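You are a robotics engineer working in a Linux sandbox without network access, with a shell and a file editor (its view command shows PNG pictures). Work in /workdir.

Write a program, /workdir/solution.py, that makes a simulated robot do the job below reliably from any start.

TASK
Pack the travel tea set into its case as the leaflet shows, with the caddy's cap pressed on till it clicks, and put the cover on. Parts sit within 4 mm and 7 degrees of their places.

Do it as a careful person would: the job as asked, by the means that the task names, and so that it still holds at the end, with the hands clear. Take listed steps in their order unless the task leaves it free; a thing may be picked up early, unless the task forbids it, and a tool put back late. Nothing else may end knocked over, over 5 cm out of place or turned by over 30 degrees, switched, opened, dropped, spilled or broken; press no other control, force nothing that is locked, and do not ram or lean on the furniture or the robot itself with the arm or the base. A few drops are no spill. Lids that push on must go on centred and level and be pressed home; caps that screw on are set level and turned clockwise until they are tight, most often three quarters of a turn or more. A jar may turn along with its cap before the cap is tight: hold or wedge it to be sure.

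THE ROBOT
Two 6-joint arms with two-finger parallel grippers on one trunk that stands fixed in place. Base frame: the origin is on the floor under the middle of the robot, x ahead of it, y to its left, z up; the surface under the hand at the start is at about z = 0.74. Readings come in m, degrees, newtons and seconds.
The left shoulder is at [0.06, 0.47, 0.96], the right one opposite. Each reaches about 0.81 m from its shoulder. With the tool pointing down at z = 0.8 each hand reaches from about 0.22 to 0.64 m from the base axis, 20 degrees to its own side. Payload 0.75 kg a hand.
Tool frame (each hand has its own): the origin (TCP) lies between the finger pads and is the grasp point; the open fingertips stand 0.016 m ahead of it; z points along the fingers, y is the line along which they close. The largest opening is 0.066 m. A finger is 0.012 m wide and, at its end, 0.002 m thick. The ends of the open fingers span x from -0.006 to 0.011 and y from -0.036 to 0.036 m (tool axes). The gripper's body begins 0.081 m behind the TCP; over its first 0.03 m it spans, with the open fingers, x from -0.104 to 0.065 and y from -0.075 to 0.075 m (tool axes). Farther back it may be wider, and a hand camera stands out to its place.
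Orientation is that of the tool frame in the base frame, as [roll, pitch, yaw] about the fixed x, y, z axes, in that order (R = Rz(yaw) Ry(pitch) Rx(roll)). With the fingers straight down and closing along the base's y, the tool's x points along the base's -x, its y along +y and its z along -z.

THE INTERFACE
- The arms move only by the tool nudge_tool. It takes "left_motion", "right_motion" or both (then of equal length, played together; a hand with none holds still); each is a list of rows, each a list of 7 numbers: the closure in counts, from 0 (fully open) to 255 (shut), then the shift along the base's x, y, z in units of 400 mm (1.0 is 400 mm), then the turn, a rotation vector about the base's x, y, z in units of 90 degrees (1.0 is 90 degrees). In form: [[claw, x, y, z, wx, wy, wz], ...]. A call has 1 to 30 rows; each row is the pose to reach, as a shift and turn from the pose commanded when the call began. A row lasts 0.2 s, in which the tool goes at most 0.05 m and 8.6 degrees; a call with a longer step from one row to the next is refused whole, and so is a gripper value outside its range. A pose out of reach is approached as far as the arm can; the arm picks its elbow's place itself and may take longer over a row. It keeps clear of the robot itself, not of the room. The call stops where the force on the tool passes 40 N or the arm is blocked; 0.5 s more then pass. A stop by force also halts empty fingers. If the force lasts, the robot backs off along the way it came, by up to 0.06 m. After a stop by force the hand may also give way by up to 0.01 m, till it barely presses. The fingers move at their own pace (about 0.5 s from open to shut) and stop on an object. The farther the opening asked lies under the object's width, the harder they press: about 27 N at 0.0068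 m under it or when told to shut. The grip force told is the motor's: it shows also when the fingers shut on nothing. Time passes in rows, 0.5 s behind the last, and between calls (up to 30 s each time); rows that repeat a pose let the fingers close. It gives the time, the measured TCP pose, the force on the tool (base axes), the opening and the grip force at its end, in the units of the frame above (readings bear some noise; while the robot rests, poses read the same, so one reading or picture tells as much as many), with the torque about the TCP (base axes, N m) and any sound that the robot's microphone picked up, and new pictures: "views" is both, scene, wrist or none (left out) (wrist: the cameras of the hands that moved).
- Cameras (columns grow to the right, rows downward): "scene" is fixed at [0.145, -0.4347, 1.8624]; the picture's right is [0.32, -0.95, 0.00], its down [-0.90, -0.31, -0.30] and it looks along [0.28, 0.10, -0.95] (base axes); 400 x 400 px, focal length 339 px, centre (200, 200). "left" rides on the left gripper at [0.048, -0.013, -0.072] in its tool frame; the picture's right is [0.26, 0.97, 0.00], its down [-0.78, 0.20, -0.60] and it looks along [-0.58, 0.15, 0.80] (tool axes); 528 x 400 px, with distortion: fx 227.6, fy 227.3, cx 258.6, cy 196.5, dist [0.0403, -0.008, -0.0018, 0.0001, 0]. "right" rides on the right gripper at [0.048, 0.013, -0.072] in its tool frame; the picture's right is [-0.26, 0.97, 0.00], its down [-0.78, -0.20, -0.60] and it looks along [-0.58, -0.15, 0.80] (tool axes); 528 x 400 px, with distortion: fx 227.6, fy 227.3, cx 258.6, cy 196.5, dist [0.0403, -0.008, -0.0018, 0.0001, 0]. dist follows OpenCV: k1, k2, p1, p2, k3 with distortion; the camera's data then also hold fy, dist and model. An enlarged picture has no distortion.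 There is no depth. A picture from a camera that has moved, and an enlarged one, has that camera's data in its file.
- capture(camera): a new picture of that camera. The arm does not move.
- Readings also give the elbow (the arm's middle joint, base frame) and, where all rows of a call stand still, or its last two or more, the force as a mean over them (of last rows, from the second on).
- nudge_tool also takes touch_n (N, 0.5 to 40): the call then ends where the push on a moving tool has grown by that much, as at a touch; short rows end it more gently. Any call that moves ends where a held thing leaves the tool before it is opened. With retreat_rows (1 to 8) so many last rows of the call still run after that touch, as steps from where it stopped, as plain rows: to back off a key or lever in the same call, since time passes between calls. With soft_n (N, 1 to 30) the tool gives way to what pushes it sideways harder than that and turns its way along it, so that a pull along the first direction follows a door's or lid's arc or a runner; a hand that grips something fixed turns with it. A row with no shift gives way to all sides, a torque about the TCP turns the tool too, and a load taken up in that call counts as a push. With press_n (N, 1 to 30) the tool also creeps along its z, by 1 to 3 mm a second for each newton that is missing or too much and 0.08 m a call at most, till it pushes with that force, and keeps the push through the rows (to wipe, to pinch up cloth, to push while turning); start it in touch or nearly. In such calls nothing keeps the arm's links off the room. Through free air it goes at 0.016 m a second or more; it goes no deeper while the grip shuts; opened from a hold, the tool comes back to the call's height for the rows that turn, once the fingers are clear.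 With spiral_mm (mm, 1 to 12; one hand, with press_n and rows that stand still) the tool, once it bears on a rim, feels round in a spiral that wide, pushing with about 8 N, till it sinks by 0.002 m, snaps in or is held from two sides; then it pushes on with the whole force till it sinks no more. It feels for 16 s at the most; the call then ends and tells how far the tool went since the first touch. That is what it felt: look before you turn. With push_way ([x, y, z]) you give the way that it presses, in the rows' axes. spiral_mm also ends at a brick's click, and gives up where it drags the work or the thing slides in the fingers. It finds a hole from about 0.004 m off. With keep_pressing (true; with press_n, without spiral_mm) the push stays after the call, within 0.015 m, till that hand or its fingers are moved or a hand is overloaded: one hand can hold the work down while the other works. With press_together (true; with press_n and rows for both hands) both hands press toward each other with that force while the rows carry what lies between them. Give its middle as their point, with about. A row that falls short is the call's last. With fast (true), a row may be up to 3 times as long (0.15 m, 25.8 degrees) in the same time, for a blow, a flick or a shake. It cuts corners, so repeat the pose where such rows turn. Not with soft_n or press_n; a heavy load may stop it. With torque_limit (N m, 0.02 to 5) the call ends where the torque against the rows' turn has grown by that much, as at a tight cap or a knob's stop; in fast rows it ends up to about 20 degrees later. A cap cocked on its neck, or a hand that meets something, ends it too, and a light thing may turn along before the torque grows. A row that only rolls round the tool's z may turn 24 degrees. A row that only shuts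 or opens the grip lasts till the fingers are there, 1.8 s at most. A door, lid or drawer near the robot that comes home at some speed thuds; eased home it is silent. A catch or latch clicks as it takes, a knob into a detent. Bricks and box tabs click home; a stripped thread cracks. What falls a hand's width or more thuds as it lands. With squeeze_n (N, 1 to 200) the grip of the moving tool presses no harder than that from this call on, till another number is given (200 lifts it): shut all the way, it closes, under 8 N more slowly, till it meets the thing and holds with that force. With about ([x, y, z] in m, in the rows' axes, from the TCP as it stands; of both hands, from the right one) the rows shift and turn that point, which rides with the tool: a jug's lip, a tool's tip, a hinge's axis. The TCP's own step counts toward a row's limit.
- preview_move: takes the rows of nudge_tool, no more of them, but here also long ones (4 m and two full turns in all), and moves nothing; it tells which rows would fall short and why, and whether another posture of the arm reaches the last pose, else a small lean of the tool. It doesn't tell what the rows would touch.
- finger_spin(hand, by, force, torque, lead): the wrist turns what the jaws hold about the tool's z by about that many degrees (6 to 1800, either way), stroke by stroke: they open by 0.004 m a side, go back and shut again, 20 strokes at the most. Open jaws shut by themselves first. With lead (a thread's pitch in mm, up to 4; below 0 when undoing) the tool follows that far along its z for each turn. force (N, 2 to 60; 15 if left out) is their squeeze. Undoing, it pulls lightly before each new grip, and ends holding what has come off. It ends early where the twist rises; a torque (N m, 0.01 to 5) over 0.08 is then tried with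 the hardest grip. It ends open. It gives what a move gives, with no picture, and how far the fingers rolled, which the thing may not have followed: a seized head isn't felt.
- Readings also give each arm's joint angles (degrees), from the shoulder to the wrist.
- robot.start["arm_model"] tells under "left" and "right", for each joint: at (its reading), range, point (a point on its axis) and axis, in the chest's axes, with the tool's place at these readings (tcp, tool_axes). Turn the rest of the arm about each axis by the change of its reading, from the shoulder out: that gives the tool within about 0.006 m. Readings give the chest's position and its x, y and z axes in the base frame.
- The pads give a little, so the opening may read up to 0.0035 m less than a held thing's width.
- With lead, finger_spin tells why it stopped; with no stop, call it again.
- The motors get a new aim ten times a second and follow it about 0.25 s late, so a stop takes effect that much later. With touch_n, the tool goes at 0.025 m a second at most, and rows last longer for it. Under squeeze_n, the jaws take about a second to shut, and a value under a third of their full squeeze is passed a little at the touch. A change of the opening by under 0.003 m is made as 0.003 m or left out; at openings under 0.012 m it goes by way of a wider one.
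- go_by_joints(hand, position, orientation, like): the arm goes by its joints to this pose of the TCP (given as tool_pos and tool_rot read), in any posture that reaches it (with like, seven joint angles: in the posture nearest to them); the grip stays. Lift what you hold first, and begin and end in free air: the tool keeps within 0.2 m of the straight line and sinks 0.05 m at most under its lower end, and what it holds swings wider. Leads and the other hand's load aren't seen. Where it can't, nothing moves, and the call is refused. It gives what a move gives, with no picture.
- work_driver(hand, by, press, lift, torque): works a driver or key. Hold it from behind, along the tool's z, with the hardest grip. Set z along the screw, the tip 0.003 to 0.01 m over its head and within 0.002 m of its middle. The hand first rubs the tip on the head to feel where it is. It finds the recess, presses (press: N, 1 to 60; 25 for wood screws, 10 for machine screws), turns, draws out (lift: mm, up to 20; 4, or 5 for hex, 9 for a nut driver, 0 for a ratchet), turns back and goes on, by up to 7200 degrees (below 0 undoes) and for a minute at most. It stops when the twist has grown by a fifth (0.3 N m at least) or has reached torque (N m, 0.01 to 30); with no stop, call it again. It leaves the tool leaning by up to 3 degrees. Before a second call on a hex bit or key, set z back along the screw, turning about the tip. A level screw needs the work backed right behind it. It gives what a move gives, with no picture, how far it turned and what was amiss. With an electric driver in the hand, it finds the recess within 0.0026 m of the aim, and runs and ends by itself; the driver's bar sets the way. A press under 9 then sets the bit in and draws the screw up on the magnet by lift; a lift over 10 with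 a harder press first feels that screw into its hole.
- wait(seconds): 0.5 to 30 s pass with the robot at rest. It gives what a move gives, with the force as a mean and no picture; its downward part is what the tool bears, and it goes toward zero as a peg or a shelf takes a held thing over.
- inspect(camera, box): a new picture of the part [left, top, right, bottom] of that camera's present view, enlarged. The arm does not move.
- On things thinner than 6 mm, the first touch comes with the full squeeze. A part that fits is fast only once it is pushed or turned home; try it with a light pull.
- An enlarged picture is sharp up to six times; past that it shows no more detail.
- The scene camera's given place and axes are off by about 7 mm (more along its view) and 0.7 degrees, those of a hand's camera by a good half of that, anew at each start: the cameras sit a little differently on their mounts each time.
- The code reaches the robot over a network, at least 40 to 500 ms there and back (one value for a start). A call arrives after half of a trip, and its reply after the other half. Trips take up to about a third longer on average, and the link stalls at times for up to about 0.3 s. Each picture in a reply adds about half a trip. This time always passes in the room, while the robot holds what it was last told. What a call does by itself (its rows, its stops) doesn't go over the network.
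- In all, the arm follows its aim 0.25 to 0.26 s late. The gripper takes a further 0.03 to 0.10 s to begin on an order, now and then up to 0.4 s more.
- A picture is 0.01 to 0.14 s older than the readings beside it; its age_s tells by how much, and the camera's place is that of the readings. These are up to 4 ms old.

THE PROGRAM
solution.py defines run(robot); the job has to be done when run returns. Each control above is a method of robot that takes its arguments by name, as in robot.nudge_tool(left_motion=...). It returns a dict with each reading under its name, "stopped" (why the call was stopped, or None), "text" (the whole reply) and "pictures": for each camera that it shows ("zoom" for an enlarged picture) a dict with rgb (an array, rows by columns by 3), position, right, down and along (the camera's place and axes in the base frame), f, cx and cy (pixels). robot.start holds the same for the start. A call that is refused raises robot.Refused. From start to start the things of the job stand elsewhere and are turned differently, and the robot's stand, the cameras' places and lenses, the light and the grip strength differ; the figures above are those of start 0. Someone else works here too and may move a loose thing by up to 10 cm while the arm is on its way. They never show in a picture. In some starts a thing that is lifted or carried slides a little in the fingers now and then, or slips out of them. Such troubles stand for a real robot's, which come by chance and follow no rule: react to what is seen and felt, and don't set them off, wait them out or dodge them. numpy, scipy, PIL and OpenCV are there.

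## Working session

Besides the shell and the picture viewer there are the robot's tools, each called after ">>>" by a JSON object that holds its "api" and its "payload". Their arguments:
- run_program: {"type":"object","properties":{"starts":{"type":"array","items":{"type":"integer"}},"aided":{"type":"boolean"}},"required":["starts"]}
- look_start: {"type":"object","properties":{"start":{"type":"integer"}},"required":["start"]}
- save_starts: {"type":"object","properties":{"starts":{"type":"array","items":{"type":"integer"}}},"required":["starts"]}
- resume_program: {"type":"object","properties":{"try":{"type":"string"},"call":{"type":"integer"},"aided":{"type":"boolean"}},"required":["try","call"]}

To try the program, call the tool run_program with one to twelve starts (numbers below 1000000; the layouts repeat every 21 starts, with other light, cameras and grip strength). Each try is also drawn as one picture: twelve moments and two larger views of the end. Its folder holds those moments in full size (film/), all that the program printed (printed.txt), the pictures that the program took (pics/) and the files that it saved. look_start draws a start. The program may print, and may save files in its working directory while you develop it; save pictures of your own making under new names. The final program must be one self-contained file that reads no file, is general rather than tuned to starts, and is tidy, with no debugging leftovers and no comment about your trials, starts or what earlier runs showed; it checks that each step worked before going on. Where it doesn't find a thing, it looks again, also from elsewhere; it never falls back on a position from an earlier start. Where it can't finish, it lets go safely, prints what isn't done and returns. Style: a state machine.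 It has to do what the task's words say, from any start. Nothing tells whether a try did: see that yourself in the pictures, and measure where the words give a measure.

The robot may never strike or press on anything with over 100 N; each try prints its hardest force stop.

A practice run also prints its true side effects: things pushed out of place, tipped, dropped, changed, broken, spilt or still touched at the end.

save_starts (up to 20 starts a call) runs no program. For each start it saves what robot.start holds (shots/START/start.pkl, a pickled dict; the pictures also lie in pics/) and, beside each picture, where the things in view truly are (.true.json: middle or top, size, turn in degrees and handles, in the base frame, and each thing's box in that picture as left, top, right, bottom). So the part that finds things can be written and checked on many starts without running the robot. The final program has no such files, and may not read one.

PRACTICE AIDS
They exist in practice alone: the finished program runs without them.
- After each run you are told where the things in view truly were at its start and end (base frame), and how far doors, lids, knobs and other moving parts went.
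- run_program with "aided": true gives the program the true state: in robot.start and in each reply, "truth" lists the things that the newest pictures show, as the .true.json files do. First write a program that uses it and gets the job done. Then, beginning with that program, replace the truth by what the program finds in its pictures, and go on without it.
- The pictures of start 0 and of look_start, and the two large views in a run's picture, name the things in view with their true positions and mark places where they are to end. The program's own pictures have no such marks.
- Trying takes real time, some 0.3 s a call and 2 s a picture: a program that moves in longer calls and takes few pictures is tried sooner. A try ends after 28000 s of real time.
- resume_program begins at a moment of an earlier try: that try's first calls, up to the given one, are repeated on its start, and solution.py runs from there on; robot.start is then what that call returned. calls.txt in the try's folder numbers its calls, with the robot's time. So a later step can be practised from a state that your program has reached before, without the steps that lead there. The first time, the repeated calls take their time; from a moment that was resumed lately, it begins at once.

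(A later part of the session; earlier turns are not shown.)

```bash
cd /workdir && cat src/e_arm.py src/g_plan.py
```

```text
# ---------------------------------------------------------------- moving an arm

OPEN = 0.066
FRICTION = np.array([0.33, 0.66, 0.43, 0.1, 0.08, 0.3]) * DEG
SAG = np.array([2.75, 1.5, 3.0]) * DEG
SCATTER = spread(0.5, 0.12)


class Blocked(Exception):
    """An arm cannot go where it is meant to."""


class Arm:
    """One arm. It rests off its aim by a pose offset, by its sag, and by a friction band against
    each joint's last motion. A Kalman filter learns the three, and every row makes up for them."""

    def __init__(self, robot, hand):
        self.robot, self.hand, self.reply = robot, hand, robot.start
        start = robot.start
        shoulder = start["chest position"] + np.array(start["arm_model"][hand]["point"][1]) @ start["chest axes"]
        self.given_base = self.base = pose(None, shoulder)
        self.side = 1 if hand == "left" else -1
        self.given_mount = inv(self.reading) @ camera_pose(start["pictures"][hand])
        self.mount, self.offset, self.play = self.given_mount, np.zeros(6), np.zeros(6)
        self.claw, self.heard, self.shunned = 0.0, "", []
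        self._restart(sagged=True)

    @property
    def reading(self):
        rotation = Rotation.from_euler("xyz", self.reply[self.hand + "_tool_rot"], degrees=True)
        return pose(rotation.as_matrix(), self.reply[self.hand + "_tool_pos"])

    @property
    def q(self):
        return joints(self.given_base, self.reading)

    @property
    def tool(self):
        """Where the tool truly is."""
        return chain(self.base, self.q + self.offset + self.play)[0]

    @property
    def width(self):
        return self.reply[self.hand + "_grip_width"]

    @property
    def push(self):
        """The force with which the tool presses down, friction included."""
        return self.reply[self.hand + "_contact_force"][2]

    def solve(self, T):
        """True joint angles for true tool poses, and whether the arm can take them with ease."""
        q = joints(self.base, T)
        return q, np.all((np.minimum(q, q - self.offset) > JOINT_LOW) & (q - self.offset < JOINT_HIGH), axis=-1)

    def drawn_in(self, T, margin=4 * MM):
        """Tool poses eased into reach: set steeper where the wrist would be nearly straight,
        and drawn toward the shoulder till they leave a margin."""
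        waist, _, _, roll, pitch, _ = np.moveaxis(joints(self.base, T), -1, 0)
        steeper = 0.6 * np.maximum(19 * DEG - pitch * np.sign(np.cos(roll) + 0.5), 0)
        T = pose(turn(2, waist) @ turn(1, steeper) @ turn(2, -waist) @ T[..., :3, :3], T[..., :3, 3])
        wrist = T[..., :3, 3] - HAND_LENGTH * T[..., :3, 2] - self.base[:3, 3]
        excess = norm(wrist[..., :2], axis=-1) - np.sqrt(np.maximum((REACH - margin) ** 2 - wrist[..., 2] ** 2, 0))
        return shifted(T, -np.maximum(excess, 0)[..., None] * unit(wrist * [1, 1, 0]))

    def _restart(self, sagged):
        """Begin the filter anew, with the aim taken from the readings."""
        self.lag = np.r_[np.zeros(6), FRICTION, SAG]
        self.lag_doubt = np.diag(np.r_[spread(3, 1.0), 0.2 * FRICTION + 0.02 * DEG, 0.3 * SAG] ** 2)
        self.aim = self.q - sagged * self._slopes(self.q, np.zeros(6))[0] @ self.lag

    def _slopes(self, q, way):
        """How the joints' lag depends on the filter's state, and on a change of the tool's pose."""
        T, axes, points = chain(self.given_base, np.maximum(q, JOINT_LOW - JOINT_SLACK))
        by_pose = inv(twists(axes, points, T))
        lever = np.cross(axes, T[:3, 3] - 0.12 * T[:3, 2] - points)[:, 2]
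        sag = -lever[:, None] * np.eye(4)[[3, 0, 1, 2, 2, 3], :3]
        return np.c_[by_pose[:, :3] @ T[:3, :3].T, by_pose[:, 3:], -np.diag(way), sag], by_pose

    def _send(self, aims):
        """Play joint aims as rows."""
        targets, last = [], chain(self.given_base, self.aim)[0]
        for T in chain(self.given_base, aims)[0]:
            step = log6(inv(last) @ T)
            targets += list(between(last, T, int(max(norm(step[:3]) / 0.048, norm(step[3:]) / (8.2 * DEG))) + 1))
            last = T
        for batch in np.array_split(np.array(targets), (len(targets) + 20) // 21):
            base = chain(self.given_base, self.aim)[0]
            rotvec = Rotation.from_matrix(batch[:, :3, :3] @ base[:3, :3].T).as_rotvec(degrees=True)
            rows = np.c_[np.full(len(batch), self.claw), (batch[:, :3, 3] - base[:3, 3]) / 0.4, rotvec / 90]
            self.reply = self.robot.nudge_tool(**{self.hand + "_motion": rows.tolist()})
            self.aim = joints(self.given_base, batch[-1])
            self.heard += str(self.reply.get("heard", ""))
            if self.reply["stopped"] or "out of reach" in self.reply["text"]:
                self._restart(sagged=not self.reply["stopped"])
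                raise Blocked(self.reply["stopped"] or "out of reach")

    def _learn(self, H, by_pose, lag):
        """Correct the filter by the lag measured at some joints. A wild reading counts for less."""
        error = lag - H @ self.lag
        doubt = H @ self.lag_doubt @ H.T + by_pose * SCATTER ** 2 @ by_pose.T + (0.04 * DEG) ** 2 * np.eye(len(H))
        gain = self.lag_doubt @ H.T @ inv(doubt) / max(1.0, np.sqrt(error @ inv(doubt) @ error / 40))
        self.lag = self.lag + gain @ error
        self.lag_doubt -= gain @ H @ self.lag_doubt

    def follow(self, path, learn=np.inf):
        """Go through true joint angles, one row each. An end that is too high by learn or more
        is put down to a contact, and does not teach the filter."""
        path = np.asarray(path) - self.offset - self.play
        if (path < np.minimum(JOINT_LOW - JOINT_SLACK, self.q - DEG)).any() or (path > JOINT_HIGH + JOINT_SLACK).any():
            raise Blocked("out of reach")
        here, way, aims, before = self.q, np.zeros(6), [], self.reading
        for q in path:
            moves = np.abs(q - here) > 0.05 * DEG
            way, here = np.where(moves, np.sign(q - here), way), np.where(moves, q, here)
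            slopes, by_pose = self._slopes(here, way)
            aims.append(here - slopes @ self.lag)
        wanted, aimed = chain(self.given_base, np.array([path, aims]))[0][..., :3, 3]
        if norm(aimed - wanted, axis=1).max() > 0.06:
            self._restart(sagged=True)
            raise Blocked("the arm lags too far")
        self._send(np.array(aims + aims[-1:] * 2))
        travel = min(norm(log6(inv(before) @ self.reading) * [1, 1, 1, 0.2, 0.2, 0.2]), 0.3)
        self.lag_doubt[:6, :6] += np.diag(spread(0.1 + 3 * travel, 0.02 + 0.6 * travel) ** 2)
        if way.any() and max(self.reading[2, 3] - wanted[-1, 2], 0) < learn:
            self._learn(slopes[way != 0], by_pose[way != 0], (self.q - self.aim)[way != 0])

    def straight(self, T, step=0.012, learn=np.inf):
        """Go along a straight line to a true tool pose."""
        way = log6(inv(self.tool) @ T)
        count = int(max(norm(way[:3]) / step, norm(way[3:]) / (5 * DEG))) + 1
        self.follow(self.solve(between(self.tool, T, count))[0], learn)

    def settle(self, T, within, learn=np.inf):
        """Go to a true tool pose, and try again while it is missed. Returns the last miss."""
        for _ in range(4):
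            self.straight(T, 0.008, learn)
            miss = log6(inv(self.tool) @ T)
            if (self.tool - T)[2, 3] >= learn or norm(miss[:3] * [1, 1, 0.5]) < within and norm(miss[3:]) < 0.8 * DEG:
                break
        return norm(miss[:3])

    def grip(self, width):
        """Open the fingers to a width, or shut them (width 0)."""
        self.claw = float(np.clip(255 * (1 - width / OPEN), 0, 255))
        self._send(np.array([self.aim] * 2))

    def look(self):
        reply = self.robot.capture(camera=self.hand)
        self.heard += str(reply.get("heard", ""))
        return Shot(self, reply["pictures"][self.hand])


# ---------------------------------------------------------------- planning grips and ways

# Height of the grip on the thing, how far the fingertips reach past it, width there, opening to go in.
HOLDS = {name: np.array(values) * MM for name, values in {
    "scoop": (12.5, 4.5, 22, 42), "pot": (33, 9, 59.5, 66), "pitcher": (45, 11, 52.5, 66), "caddy": (41, 10, 45, 62),
    "cap": (10, 6, 46, 62), "infuser": (33.5, 4.5, 54, 66), "lid": (21, 4.5, 14, 34), "cover": (112.5, 10, 16, 44),
    **{name: (29, 7, 46.3, 63) for name in PARTS if "cup" in name}}.items()}
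TRANSIT, BACK_OFF, LET_GO = 0.826, 0.075, 0.012
RELAY = 3.0


@functools.cache
def grips(name, fallen):
    """Tool poses, in a thing's frame, that hold it across its y axis, and what each costs.
    Tall things are best held low down. The dear grips hold a thing high up and by the very
    fingertips, which reaches farther, or lean to a side.
    The scoop is held off its middle, so that the camera sees both its ends."""
    shape, (height, depth) = SHAPES[name], HOLDS[name][:2]
    tilts = (0, 9, 18, 26, 33, 40, 46, 52, -9, -18, -26, -33, -40)
    table = [(tilt, side, height, depth, abs(side) / 8)
             for side in (range(-48, 49, 8) if name == "scoop" else [0]) for tilt in tilts]
    if name in ("pot", "pitcher", "caddy"):
        table += [(tilt, 0, max(height - 9 * MM, depth + 21 * MM), depth, -0.8) for tilt in tilts[:6]]
    if shape.round:
        top = max(height, min(shape.height - 8 * MM, height + 5 * MM))
        table += [(tilt, side, top, reach * MM, 18 - 2.5 * reach + abs(side) / 2) for tilt in (43, 46, 49, 52, 55)
                  for side in (0, -8, 8, -13, 13) for reach in (6.5, 4.5, 2.5) if not side or tilt > 50 and reach > 4]
    if fallen:
        table += [(way * tilt, 0, height if tilt < 100 else 0.4 * shape.height, min(depth, 7 * MM), 0.0)
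                  for tilt in (75, 90, 110, 128, 142) for way in (-1, 1)]
    tilt, side, height, depth, cost = np.array(table).T
    R = turn(0, side * DEG) @ turn(1, np.pi - tilt * DEG)
    place = height[:, None] * UP - PAD_X * MM * R[..., 0] - (TIP * MM - depth)[:, None] * R[..., 2]
    return pose(R, place - [0.016 * (name == "scoop"), 0, 0]), cost


def equivalents(name, T, arm):
    """The poses in which a thing looks the same as at T."""
    if not SHAPES[name].round:
        return T @ pose(yaws(180))
    x, y, _ = T[2, :3] if lean(T) > 30 * DEG else (T - arm.base)[:3, 3] * [1, 1, 0] @ T[:3, :3]
    return T @ pose(turn(2, np.arctan2(y, x)) @ yaws(6))


def skin(x, y, z, step):
    """Points on the faces of a box."""
    axes = [np.linspace(*span, int(np.ceil((span[1] - span[0]) / step)) + 1) for span in (x, y, z)]
    return [p for p in itertools.product(*axes) if any(v in span for v, span in zip(p, (x, y, z)))]


STAND = Body("stand", Shape([box((-300, 180), (-620, 620), (0, 828))]), np.eye(4))
HAND = np.array(skin((-22, 22), (-76, 76), (-104, -79), 19) + skin((22, 66), (-28, 28), (-110, -72), 19)
                + skin((-114, -22), (-28, 28), (-136, -88), 20) + skin((-35, 35), (-30, 30), (-230, -100), 35)) * MM


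def hand_cloud(width):
    """Points on the hand at an opening, each with the room that it needs."""
    z = np.array([TIP, 12, 7, 0, -8, -18, -32, -47, -60])
    half, outer = np.interp(-z, [-TIP, 47], [5.1, 27]), np.interp(-z, [-TIP, 21, 47], [2.5, 17.5, 26])
    points = [np.c_[PAD_X + s * half, side * (width / MM / 2 + y), z] * MM
              for side in (-1, 1) for s in (-1, 0, 1) for y in ((TIP - z) * 0.09, outer)]
    flanges = [(PAD_X + s * x, side * (width / MM / 2 + y), z) for side in (-1, 1) for s in (-1, 1) for y in (28, 37) for x, z in FLANGE]
    body = np.r_[HAND, np.array(flanges) * MM]
    return np.r_[np.c_[np.concatenate(points), np.tile(1 + (TIP - z) / 20, len(points)) * MM],
                 np.c_[body, np.full(len(body), 5 * MM)]]


def load_cloud(shape, grip):
    """Points on a held thing, each with the room that it needs."""
    points = shape.points[::max(1, len(shape.points) // 60)]
    if not shape.round:
        points = np.r_[points, rectangle(*shape.corners[-1, :2] / MM, 0, 20)[:, :3]]
    return np.c_[apply(inv(grip), points), np.full(len(points), 0.12 * shape.radius)]


def clearance(poses, cloud, bodies, floor=TABLE, most=0.02):
    """For each tool pose, the least room that a cloud has to spare, up to a limit."""
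    P = apply(np.float32(poses), np.float32(cloud[:, :3]))
    room = np.minimum(P[..., 2] - floor, most + cloud[:, 3])
    for body in (STAND, *bodies):
        corners = apply(body.T, body.shape.corners)
        low, high = corners.min(0) - most - 6 * MM, corners.max(0) + most + 6 * MM
        near = np.nonzero((P[..., 2] < high[2]) & (P[..., 1] < high[1]) & (P[..., 1] > low[1])
                          & (P[..., 0] < high[0]) & (P[..., 0] > low[0]))
        room[near] = np.minimum(room[near], body.gap(P[near]))
    return (room - cloud[:, 3]).min(-1)


def backed(T, by):
    return shifted(T, -by * T[..., :3, 2])


def raised(T, cloud):
    """Tool poses lifted, where need be, till a cloud clears everything that stands on the table."""
    lowest = (apply(T, cloud[:, :3])[..., 2] - cloud[:, 3]).min(-1)
    return shifted(T, np.maximum(TRANSIT - lowest, 0)[..., None] * UP)


def strain(arm, T):
    """How awkward tool poses are for an arm (infinite where it cannot take them).
    Poses like one that has failed count as awkward too."""
    q, possible = arm.solve(T)
    _, shoulder, elbow, roll, pitch, spin = np.moveaxis(q / DEG, -1, 0)
    cost = ((np.maximum(shoulder - 68, 0) / 3) ** 2 + (np.maximum(42 - elbow, 0) / 12) ** 2
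            + (np.maximum(np.abs(pitch - 58) - 32, 0) / 8) ** 2 + (roll / 65) ** 4 + (spin / 125) ** 4)
    for failed in arm.shunned:
        cost += 2 * np.exp(-np.square((T - failed) / [0.5, 0.5, 0.5, 0.04]).sum((-2, -1)))
    return np.where(possible, cost, np.inf)


def stances(arm, name, T, bodies, opening, holds, prices=0.0):
    """For each of some grips, the best tool pose on a thing that is at a pose, and its cost."""
    poses = equivalents(name, T, arm)
    tools = poses[:, None] @ holds
    lift = max(TRANSIT - apply(poses[0], SHAPES[name].points)[:, 2].min(), 0.02) * UP
    away = arm.drawn_in(np.stack([shifted(tools, lift), backed(tools, BACK_OFF)]))
    cost = (strain(arm, tools) + 0.3 * strain(arm, away).sum(0) + 0.5 * prices
            + ((np.pi - lean(tools)) / (32 * DEG)) ** 2 + (tools[..., 2, 1] / 0.25) ** 2)
    cloud, tried = hand_cloud(opening), np.zeros(cost.shape, bool)
    front = cloud[:, 2] > -0.03
    for _ in range(len(poses)):
        best = cost.argmin(0), np.arange(cost.shape[1])
        fresh = tuple(index[~tried[best] & np.isfinite(cost[best])] for index in best)
        if not len(fresh[0]):
            break
        T = tools[fresh]
        way = np.stack([backed(T, by) for by in (0.025, 0.05, BACK_OFF)] + [shifted(T, share * lift) for share in (0.4, 1)])
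        tips, rest = (clearance(np.r_[T[None], arm.drawn_in(way)], cloud[part], bodies) for part in (front, ~front))
        room, spare = np.minimum(tips, rest).min(0), np.r_[tips[1:], rest].min(0)
        cost[fresh] += np.where((tips.min(0) > -0.3 * MM) & (room > -2.5 * MM), 2 * (1 - spare / 0.02) ** 4 + np.exp(-room / MM), np.inf)
        tried[fresh] = True
    best = cost.argmin(0), np.arange(cost.shape[1])
    return cost[best], tools[best]


@dataclasses.dataclass
class Leg:
    """One arm's way to take a thing from its origin to a goal (None for its seat) with one grip."""
    cost: float
    name: str
    arm: Arm
    grip: np.ndarray
    origin: np.ndarray
    take: np.ndarray
    goal: np.ndarray
    leave: np.ndarray


def free_spots(scene, name):
    """Poses on flat, open ground between the arms where a part could be set down, with their costs, best first."""
    shape, bodies = SHAPES[name], scene.others("board")
    spots = lattice(((0.31, 0.6), (-0.3, 0.3)), 0.015, TABLE, yaws(360 if shape.round else 30, (0, 180)))
    foot = apply(spots, shape.patches[-1][0] * [1, 1, 0])
    level = scene.level(foot)
    spots[:, 2, 3] = level[:, 0]
    room = np.min([body.gap(foot + 0.012 * UP).min(1) for body in bodies], axis=0)
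    far = np.hypot(spots[:, 0, 3] - 0.06, np.abs(spots[:, 1, 3]) + 0.47)
    costs = np.maximum(far - 0.55, 0) / 0.04 + np.maximum(0.05 - room, 0) / 0.02
    costs[(np.ptp(level, axis=1) > 0) | (room < 0.012) | (foot[..., 0].min(1) < 0.275)] = np.inf
    while np.isfinite(costs.min()):
        spot = spots[costs.argmin()]
        yield spot, costs.min()
        costs[(norm(spots[:, :2, 3] - spot[:2, 3], axis=1) < 0.04) & (np.abs(spots[:, :3, 0] @ spot[:3, 0]) > 0.95)] = np.inf


def plan(scene, arms, name, aside=False):
    """The next leg toward a thing's seat: straight there, or to a free spot from where it goes better.
    To set a part aside is to take it to any free spot. A scoop that lies rolled over
    is laid down there half righted, and rolls the rest of the way. A round part that has fallen
    and cannot be stood up from where it lies is first laid down the better way round."""
    bodies, origin, (_, _, width, opening) = scene.others(name), scene.bodies[name].T, HOLDS[name]
    shape, rolled = SHAPES[name], name == "scoop" and 25 * DEG < lean(origin) < 70 * DEG
    rest = toppled(shape, turn(0, np.arcsin(origin[2, 1]) / 2))[0] if rolled else np.eye(4)
    fallen = bool(shape.round and lean(origin) > 50 * DEG)

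    def table(T, opening=opening):
        return {arm: stances(arm, name, T, bodies, opening, *grips(name, fallen)) for arm in arms}

    def best(sources, targets, goal, onward=0.0):
        arm = min(arms, key=lambda arm: (sources[arm][0] + targets[arm][0]).min())
        costs = sources[arm][0] + targets[arm][0]
        k = costs.argmin()
        return Leg(costs[k] + onward, name, arm, grips(name, fallen)[0][k], origin, sources[arm][1][k], goal, targets[arm][1][k])

    sources = table(origin)
    targets = None if aside else table(scene.seat(name), min(width + LET_GO, OPEN))
    legs = [] if aside else [best(sources, targets, None)]
    for count, (spot, cost) in enumerate(itertools.islice(free_spots(scene, name), 30) if name in PARTS else ()):
        least = min((leg.cost for leg in legs), default=np.inf)
        if least < RELAY + cost + 0.5 or (count > 5 and least < 15):
            break
        there = table(spot)
        onward = RELAY + 0.3 * cost + (0 if aside else best(there, targets, None).cost)
        legs.append(best(sources, table(spot @ rest) if rolled else there, spot @ rest, onward))
        if fallen and count < 4 and min(least, legs[-1].cost) > 10:
            for goal in spot @ pose(yaws(45)) @ toppled(shape, turn(0, min(lean(origin), 90 * DEG)))[0]:
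                lying = table(goal)
                legs.append(best(sources, lying, goal, onward + RELAY + min(best(lying, there, spot).cost, 25)))
    return min((leg for leg in legs if np.isfinite(leg.cost)), key=lambda leg: leg.cost, default=None)


def diverted(scene, leg, grip, aside):
    """A leg with a new end that suits the present grip: the seat, else a free spot, else its origin."""
    name = leg.name
    spots = free_spots(scene, name) if name in PARTS and "case" not in scene.lost else ()
    goals = [] if aside else [leg.goal]
    for goal in itertools.chain(goals, (spot for spot, _ in itertools.islice(spots, 30)), [leg.origin]):
        cost, tool = stances(leg.arm, name, scene.seat(name) if goal is None else goal, scene.others(name),
                             min(HOLDS[name][2] + LET_GO, OPEN), grip[None])
        if cost[0] < 15:
            return dataclasses.replace(leg, grip=grip, goal=goal, leave=tool[0])
    lowest = [apply(T, SHAPES[name].points)[:, 2].min() for T in (leg.origin, leg.take @ inv(grip))]
    leave = shifted(leg.take, (lowest[0] - lowest[1]) * UP)
    return dataclasses.replace(leg, grip=grip, goal=leave @ inv(grip), leave=leave)


def outlooks(arm, point, bodies):
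    """Tool poses from which an arm's camera sees a point from up to three sides, and their cost."""
    radial, tilts = np.arctan2(*(point - arm.base[:3, 3])[1::-1]), np.arange(-10, 51, 10) * DEG
    R = pointing(radial + np.array([[-55], [0], [55]]) * DEG, tilts)
    T = raised(pose(R, point - R @ [-0.06, 0.0, 0.165]), hand_cloud(OPEN))
    costs = strain(arm, T) + (tilts / (40 * DEG)) ** 2
    costs[clearance(T, hand_cloud(OPEN), bodies) < 0.015] = np.inf
    return [row[cost.argmin()] for row, cost in zip(T, costs) if cost.min() < 20], np.minimum(costs.min(1), 20).sum()


def route(arm, goal, cloud, bodies):
    """Joint angles for a way to a tool pose: direct where that is clear, else higher and nearer the shoulder."""
    start, best = arm.tool, (-np.inf, None)
    for rise, pull in ((0, 0), (0.03, 0), (0.03, 0.04), (0.07, 0.06), (0.1, 0.12), (0.12, 0.18)):
        vias = [shifted(T, rise * UP - pull * unit((T - arm.base)[:3, 3] * [1, 1, 0])) for T in (start, goal) if rise]
        q, possible = arm.solve(np.array([start] + vias + [goal]))
        if not possible[1:].all():
            continue
        marks = np.r_[0, np.cumsum(np.abs(np.diff(q, axis=0) / [1, 1, 1.5, 2, 2, 2]).max(1) + 1e-6)]
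        count = int(marks[-1] / (3.5 * DEG)) + 3
        at = marks[-1] * (0.5 - 0.5 * np.cos(np.pi * np.arange(count + 1) / count))
        path = np.stack([np.interp(at, marks, angles) for angles in q.T], 1)
        tools, _, points = chain(arm.base, path)
        room = clearance(tools, cloud, bodies, TRANSIT - 0.025, 0.03)
        forearm = points[:, 2:3] + np.linspace(0, 1, 7)[:, None] * (points[:, 3:4] - points[:, 2:3])
        room = np.min([room] + [body.gap(forearm).min(1) - 0.035 for body in bodies if body.name == "leaflet"], axis=0)
        needed = np.min([room[k] - 2 * MM + 0.2 * norm(tools[:, :3, 3] - tools[k, :3, 3], axis=1) for k in (0, -1)], axis=0)
        best = max(best, ((room - np.minimum(needed, 0.015)).min(), path[1:]), key=lambda entry: entry[0])
        if best[0] >= 0:
            break
    if best[0] < -0.012:
        raise Blocked("no free way")
    return best[1]
```

```bash
cd /workdir && cat src/f_find.py
```

```text
# ---------------------------------------------------------------- finding and tracking things

TABLE = 0.74
WORKTOP = ((0.24, 0.76), (-0.45, 0.46))
AREAS = {"case": ((0.3, 0.7), (-0.5, 0.2)), "board": ((0.35, 0.65), (-0.15, 0.42)), "cover": ((0.3, 0.7), (-0.85, -0.25)),
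         "basket": ((0.46, 0.66), (0.15, 0.75)), "leaflet": ((0.68, 0.9), (-0.5, 0.1))}
SHAPES = {"case": CASE, "board": BOARD, "cover": COVER, "basket": BASKET, "leaflet": LEAFLET, **PARTS}
ROLLS = (0, -20, 20, -42, 42)
STANDING, ASKEW = spread(15, 0.15, 15, rise=0.3), spread(15, 15)


def yaws(step, span=(0, 360)):
    return turn(2, np.arange(*span, step) * DEG)


def lattice(area, step, z, rotations=np.eye(3)[None]):
    """Poses on a grid over ranges of x and y, with each of some rotations."""
    places = np.stack(np.meshgrid(*(np.arange(*span, step) for span in area), [z]), -1).reshape(-1, 1, 3)
    return pose(rotations, places).reshape(-1, 4, 4)


def around(point, reach):
    return [(point[k] - reach, point[k] + reach) for k in (0, 1)]


def peaks(shots, patches, poses, count, apart, others=()):
    """The poses that agree best with the shots' colours and lie well apart, each nudged to its best."""
    score, result = likeness(shots, patches, poses), []
    step = spread(0.12 * apart / MM, 0.0, 4.0, 0.0)
    while len(result) < count and score.max(initial=0) > 0.1:
        T = poses[score.argmax()]
        score[norm(poses[:, :2, 3] - T[:2, 3], axis=1) < apart] = 0
        trials = pose(None, T[:3, 3]) @ exp6(Fit.DRAWS[::8] * step) @ pose(T[:3, :3])
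        fine = likeness(shots, patches, trials, others)
        result.append((fine.max(), trials[fine.argmax()]))
    return sorted(result, key=lambda entry: -entry[0])


def viewers(shots, shape, T, count):
    """Up to so many of the shots that show a shape best."""
    points = apply(T, shape.points[::max(1, len(shape.points) // 40)])
    merit = [shot.shows(points).mean() / norm(shot.camera[:3, 3] - points.mean(0)) for shot in shots]
    return [shots[i] for i in np.argsort(merit)[::-1][:count] if merit[i] > 0.3]


def toppled(shape, R):
    """How a part rests when tipped over by a rotation: its pose over the origin, and its patches."""
    rest = pose(R, np.r_[-(R @ shape.middle)[:2], -(shape.points @ R[2]).min()])
    ring = circle(1.0, 0.0, 20)[:, :3] / MM
    reach = (apply(rest, shape.points) @ ring.T).max(0)[:, None] + 8 * MM
    patches = [(points, normals, (paints[0] + " lit",)) for points, normals, paints in shape.patches[-2::-1]]
    if not shape.round:
        patches = [(points, normals @ R, paints) for points, normals, paints in shape.patches[:-1]]
    return rest, patches + [(apply(inv(rest), reach * ring), unit(ring + 0.3 * UP) @ R, GROUND)]


def foot(shape, T):
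    """The height of the highest point of a shape's foot."""
    return T[2, 3] + norm(T[2, :2] * shape.corners[-1, :2])


def pinched(name, grip):
    """A grip (the tool's pose in a thing's frame) once the fingers have centred and squared the thing."""
    T = inv(grip)
    if not SHAPES[name].round:
        T = pose(turn(2, np.arctan(T[0, 1] / T[1, 1]))) @ T
    return inv(shifted(T, [0.0, -apply(T, apply(grip, TIP * MM * UP) * [1, 0, 1])[1], 0.0]))


def in_hand(shot, name, grip, others):
    """A fit of a held thing, and whether it has slid from a grip: it can only do so between the pads."""
    shape, start = SHAPES[name], shot.tool @ inv(grip)
    pads = shot.tool @ pose(None, (PAD_X * MM, 0.0, 0.012))
    firm = Fit([shot], shape, start, np.r_[1.2 * MM, 0.4 * MM, 1.2 * MM, 1.2 * DEG, 1.5 * DEG, 0.5 * DEG], others, pads)
    best, loose = firm, np.r_[3 * MM, 0.5 * MM, 3 * MM, 3 * DEG, 5 * DEG, 0.5 * DEG]
    for angle, slide in itertools.product((0, -10, 10, -22, 22), (0, 6, 12, 19, 26)):
        if best.support < 0.85 or not (slide or angle):
            slid = pads @ pose(turn(1, angle * DEG), -slide * MM * pads[2, :3] * [1, 0, 1]) @ inv(pads) @ start
            fit = Fit([shot], shape, slid, loose, others, pads)
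            if fit.merit > best.merit and shape.gap(apply(inv(fit.T) @ pads, 5 * MM * UP)) < 2 * MM:
                best = fit
    return (best, True) if best.merit > firm.merit + 0.06 and best.support > 0.7 else (firm, False)


class Scene:
    """The bodies in the room, kept up to date from every picture."""

    def __init__(self, arms):
        self.map, self.shapes, self.bodies, self.packed = Map(arms), dict(SHAPES), {}, {}
        self.lost, self.strays = set(), set()

    def others(self, *names):
        """The bodies whose places are known, but for those named. With the case goes what is in it."""
        gone = self.lost.union(names)
        gone.update(self.packed if "case" in gone else ())
        return [body for name, body in self.bodies.items() if name not in gone]

    def seat(self, name):
        """The pose in which a thing belongs. What nests in the pot has play, and uses it to keep over the pocket."""
        parent, place, _ = SEATS[name]
        T = levelled(self.bodies[parent].T) @ pose(None, np.array(place) * MM)
        return shifted(T, capped((self.seat("pot") - T)[:3, 3] * [1, 1, 0], 1.3 * MM)) if name in NESTED else T

    def awaited(self, name):
        """Whether a thing has a seat that is ready for it."""
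        return name in SEATS and SEATS[name][0] in ("case", *self.packed) and "case" in self.bodies

    def seated(self, name, tries):
        """Whether a thing is down in its seat. It cannot sit too deep, however it may look.
        What has play has to sit near the middle, above all in the first tries; the cover centres itself."""
        body, off = self.bodies[name], inv(self.seat(name)) @ self.bodies[name].T
        miss = body.middle - self.seat("pot" if name in NESTED else name)[:3, 3]
        limit = min(2.4 + 0.2 * tries, 3.8) if name in NESTED else 3.8 if name in PARTS else 9
        return norm(miss[:2]) < limit * MM and foot(body.shape, off) < 3.8 * MM and lean(off) < 6 * DEG

    def pack(self, name):
        """From now on a thing rides with the case, upright and within the play of its seat."""
        body, seat = self.bodies[name], self.seat(name)
        miss = (apply(body.T, body.shape.height * UP) - seat[:3, 3]) * [1, 1, 0]
        T = pose(levelled(body.T)[:3, :3], seat[:3, 3] + capped(miss, (2.4 if name in NESTED else 1.4) * MM))
        self.packed[name] = inv(levelled(self.bodies["case"].T)) @ T
        self.shapes["case"] = self.bodies["case"].shape = filled(self.packed)
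        self.carry_along()

    def level(self, points):
        """The height of the table, the board or the case at some places."""
        level = np.full(points.shape[:-1], TABLE)
        for body in self.others(*PARTS, "cover", "basket", "leaflet"):
            level[body.gap(points * [1, 1, 0] + (TABLE + 4 * MM) * UP) < 0] = TABLE + body.shape.height
        return level

    def flat(self, name, T):
        """The pose in which a thing would stand upright at a pose's place."""
        place = apply(T, SHAPES[name].middle)
        place[2] = self.level(place) if name in PARTS else TABLE
        if self.awaited(name) and norm(place[:2] - self.seat(name)[:2, 3]) < 5 * MM:
            place[2] = self.seat(name)[2, 3]
        return pose(levelled(T)[:3, :3] if SHAPES[name].round else turn(2, heading(T)), place)

    def put(self, name, T, sigma=ASKEW):
        """Take a body to be at a pose, whatever was known of it."""
        body = self.bodies.setdefault(name, Body(name, self.shapes[name], T))
        body.T = T
        self.map.assume(body, sigma)
        self.lost.discard(name)

    def enter(self, name, T):
        """Put a body flat on the ground if it nearly is so, and else as it is."""
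        flat = self.flat(name, T)
        if lean(T) < 6 * DEG and abs(flat[2, 3] - T[2, 3]) < 3.5 * MM:
            self.put(name, flat, STANDING)
        else:
            self.put(name, T)
        self.carry_along()

    def carry_along(self):
        for name, place in self.packed.items():
            self.put(name, self.bodies["case"].T @ place, spread(1.0, 0.3, 5, rise=0.5))

    def sightings(self, shots, sigma, names):
        """Fit the named bodies in each shot, near where they are taken to be."""
        result = []
        for name in names:
            body = self.bodies[name]
            for shot in viewers(shots, body.shape, body.T, 6 if name in PARTS else len(shots)):
                fit = Fit([shot], body.shape, body.T, sigma, self.others(name))
                if fit.support > 0.55 and fit.count > 30:
                    result.append(sighting(shot, body, fit))
        return result

    def find_cameras(self, shots):
        """Find how each camera sits on its hand, from the fingers' edges."""
        found = []
        for shot in shots:
            fit = max((Fit([shot], shot.fingers, shot.camera @ inv(mount), spread(6, 0.45))
                       for mount in (shot.arm.mount, shot.arm.given_mount)), key=lambda fit: fit.support)
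            if fit.support > 0.75:
                fit.information *= 0.2
                found.append(sighting(shot, None, fit))
                self.map.solve(found)
        self.map.solve(found, keep=True)
        for shot in shots:
            shot.mask_fingers()

    def find_landmark(self, shots, name, twin):
        """Find the case or the board while the arms' readings are still some degrees off.
        Its twin is the turn after which it looks much the same."""
        shape, options = SHAPES[name], []
        for _, found in peaks(shots, shape.patches, lattice(AREAS[name], 0.025, TABLE, yaws(12)), 1, 0.08):
            for T in (found, found @ pose(turn(2, twin))):
                fits = []
                near = lattice(around(T[:3, 3], 0.045), 0.013, TABLE, T[:3, :3] @ yaws(6, (-12, 13)))
                for shot in viewers(shots, shape, T, 8):
                    for _, start in peaks([shot], shape.patches, near, 1, 0.05):
                        fit = Fit([shot], shape, Fit([shot], shape, start, spread(8, 3.5, rise=15)).T, spread(4, 2, rise=8))
                        if fit.support > 0.6 and fit.count > 60:
                            fits.append((shot, fit))
                options.append((sum(fit.count * (fit.support - 0.5) for _, fit in fits), T, fits))
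        _, T, fits = max(options, key=lambda option: option[0], default=(0, None, []))
        if fits:
            self.enter(name, T)
        return [sighting(shot, self.bodies[name], fit) for shot, fit in fits]

    def judge(self, shots, name, T):
        """A thing's pose near a guess, with a score from its edges and colours.
        It is taken to stand flat unless a tilted pose fits clearly better."""
        shape, others = self.shapes[name], self.others(name)
        shots, tipped = viewers(shots, shape, T, 5), shape.round and lean(T) > 35 * DEG
        patches = toppled(shape, T[:3, :3])[1] if tipped else shape.patches

        def rated(start, sigma, trust, patches=patches):
            fit = Fit(shots, shape, start, sigma, others)
            merit = trust * fit.support * (fit.support > 0.5) * likeness(shots, patches, fit.T[None], others)[0]
            return merit, fit.support, fit.T

        if not shape.outlines and not len(shape.edges):
            return likeness(shots, patches, T[None], others)[0], T
        flat = self.flat(name, T)
        options = [] if tipped else [rated(flat, spread(15 if name == "basket" else 5, 0.3, 6, rise=0.7), 1.0)]
        if name == "scoop" and options[0][1] < 0.85:
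            for roll in (*ROLLS, 180):
                rest, rolled = toppled(shape, turn(0, roll * DEG))
                options.append(rated(flat @ rest, spread(3, 3, 5, rise=2), 0.9 - abs(roll) / 1500, rolled))
        elif shape.round and (tipped or options[0][1] < 0.8):
            middle = pose(None, shape.middle)
            for draws in Fit.DRAWS.reshape(-1, 4, 6).swapaxes(0, 1):
                trials = T @ middle @ exp6(draws * spread(4, 12, 4)) @ inv(middle)
                options.append(rated(trials[likeness(shots, patches, trials).argmax()], spread(2.5, 6), 0.87))
            options.append(rated(max(options, key=lambda option: option[0])[2], spread(1.5, 4), 0.87))
        return max(options, key=lambda option: option[0])[::2]

    def candidates(self, shots, name, area, tilt):
        """Likely poses of a thing within an area, standing or tipped over, each with its score."""
        shape, result = self.shapes[name], []
        rest, patches = toppled(shape, turn(0, tilt)) if tilt else (np.eye(4), shape.patches)
        if name in PARTS:
            rotations = yaws(360) if shape.round and tilt in (0, np.pi) else yaws(20 if shape.round else 12)
            poses, apart = lattice(area, 0.01 if tilt else 0.007, TABLE + 4 * MM, rotations), 0.03
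            if name in self.bodies:
                poses[:, 2, 3] = np.maximum(self.level(poses[:, :3, 3]), poses[:, 2, 3])
            for body in self.others(name, "board"):
                poses = poses[body.gap(poses[:, :3, 3] + 10 * MM * UP) > (20 if body.name == "leaflet" else 6) * MM]
        else:
            poses, apart = lattice(area, 0.02, TABLE, yaws(10)), 0.06
        for score, T in peaks(shots, patches, poses @ rest, 8 if tilt else 4, apart, self.others(name)):
            if score > max([0.25] + [entry[0] for entry in result]):
                result.append((*self.judge(shots, name, T), name))
        return result

    def find(self, shots, names, area):
        """Look for things where they were or belong, and then all over an area, standing and lying."""
        names, found = list(names), []
        self.lost.update(names)
        for name in filter(self.bodies.get, names):
            last = self.bodies[name].T
            guesses = [last] + ([pose(levelled(last)[:3, :3], self.seat(name)[:3, 3])] if self.awaited(name) else [])
            found += [(*self.judge(shots, name, T), name) for T in guesses]
        for tilts, needed in (((), 0.6), ((0,), 0.42), ((55,), 0.42), ((90, 180), 0.3)):
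            found += [entry for name in names for tilt in tilts if SHAPES[name].round or not tilt
                      for entry in self.candidates(shots, name, area, tilt * DEG)]
            for score, T, name in sorted(found, key=lambda entry: -entry[0]):
                middle, rivals = apply(T, SHAPES[name].middle), self.others("board", "case", *self.packed)
                if name in names and score > needed and all(body.gap(middle) > 4 * MM for body in rivals):
                    self.enter(name, T)
                    names.remove(name)

    def survey(self, shots):
        """Calibrate the arms on the case and the board, and find everything else."""
        self.find_cameras(shots)
        self.map.solve(self.find_landmark(shots, "case", np.pi) + self.find_landmark(shots, "board", np.pi / 2))
        if "case" not in self.bodies:
            return
        for sigma in (spread(6, 1.5), spread(3, 1.0)):
            self.map.solve(self.sightings(shots, sigma, list(self.bodies)))
        for name in ("cover", "basket", "leaflet"):
            self.find(shots, [name], AREAS[name])
        self.find(shots, PARTS, WORKTOP)
        for sigma, keep in ((spread(2.5, 1.5), False), (spread(1.5, 1.0), True)):
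            self.map.solve(self.sightings(shots, sigma, [body.name for body in self.others("basket", "leaflet")]), keep)

    def track(self, shot, body, loose):
        """A body's fit in a shot. A loose part may have been nudged or tilted, and the scoop may lie rolled."""
        shape, others, flat = body.shape, self.others(body.name), self.flat(body.name, body.T)
        firm, standing = Fit([shot], shape, body.T, spread(2.0, 0.8), others, shot.tool), spread(2.5, 0.5, 2.5, rise=1.2)
        starts = [(body.T, spread(4, 4)), (flat, standing)] if loose else []
        if loose and body.name == "scoop":
            starts += [(flat @ pose(None, (0, aside * MM, 0)), standing) for aside in (-3, 3)]
            starts += [(flat @ toppled(shape, turn(0, roll * DEG))[0], spread(4, 4)) for roll in ROLLS[1:]]
        best = max([firm] + [Fit([shot], shape, T, sigma, others) for T, sigma in starts],
                   key=lambda fit: fit.merit - 0.03 * (lean(fit.T) > 6.5 * DEG) + 0.02 * (fit is firm))
        if best.support > 0.7 and norm(best.T[:3, 2] - body.T[:3, 2]) > 6.5 * DEG:
            self.enter(body.name, best.T)
        return best

    def shown(self, shot, name, T):
        """How well a thing's own colours show at a pose."""
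        shape = self.shapes[name]
        patches = toppled(shape, T[:3, :3])[1] if shape.round and lean(T) > 35 * DEG else shape.patches
        return likeness([shot], patches[:-1], T[None], self.others(name))[0]

    def observe(self, shot, held, focus):
        """Bring the map and the arm's calibration up to date with a shot, and return the fits made.
        The body in focus may have been nudged; any other that plainly is not where it should be is lost."""
        seen, fits, self.strays = [], {}, set()
        for body in self.others("basket", "leaflet", held, *(set(self.packed) - {focus})):
            if norm(body.middle - shot.camera[:3, 3]) < 0.3 + body.shape.size:
                fit = self.track(shot, body, body.name == focus and focus in PARTS and focus not in self.packed)
                if fit.count <= 30:
                    continue
                if fit.support < 0.5 or (fit.support < 0.8 and body.name in PARTS and self.shown(shot, body.name, fit.T) < 0.17):
                    self.strays.add(body.name)
                elif fit.support > 0.58 + 3 / fit.count:
                    seen.append(sighting(shot, body, fit))
                    fits[body.name] = fit
        for _, body, there, information in seen:
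            error = log6(inv(shot.camera @ there) @ body.T)
            if error @ inv(inv(information) + np.diag(spread(1.5, 2.0) ** 2)) @ error > 9:
                self.map.loosen(body, spread(5, 0.0, 3, rise=0.0))
            elif body.name == focus:
                self.map.loosen(body, spread(1.0, 0.0, 0.4, rise=0.0))
        self.map.solve(seen, keep=True)
        shot.arm.play = shot.play
        if focus in self.packed and focus in fits:
            self.pack(focus)
        self.carry_along()
        for name in self.strays.difference(("case", "board"), self.packed):
            if self.shown(shot, name, self.bodies[name].T) < 0.2:
                self.lost.add(name)
        return fits
```

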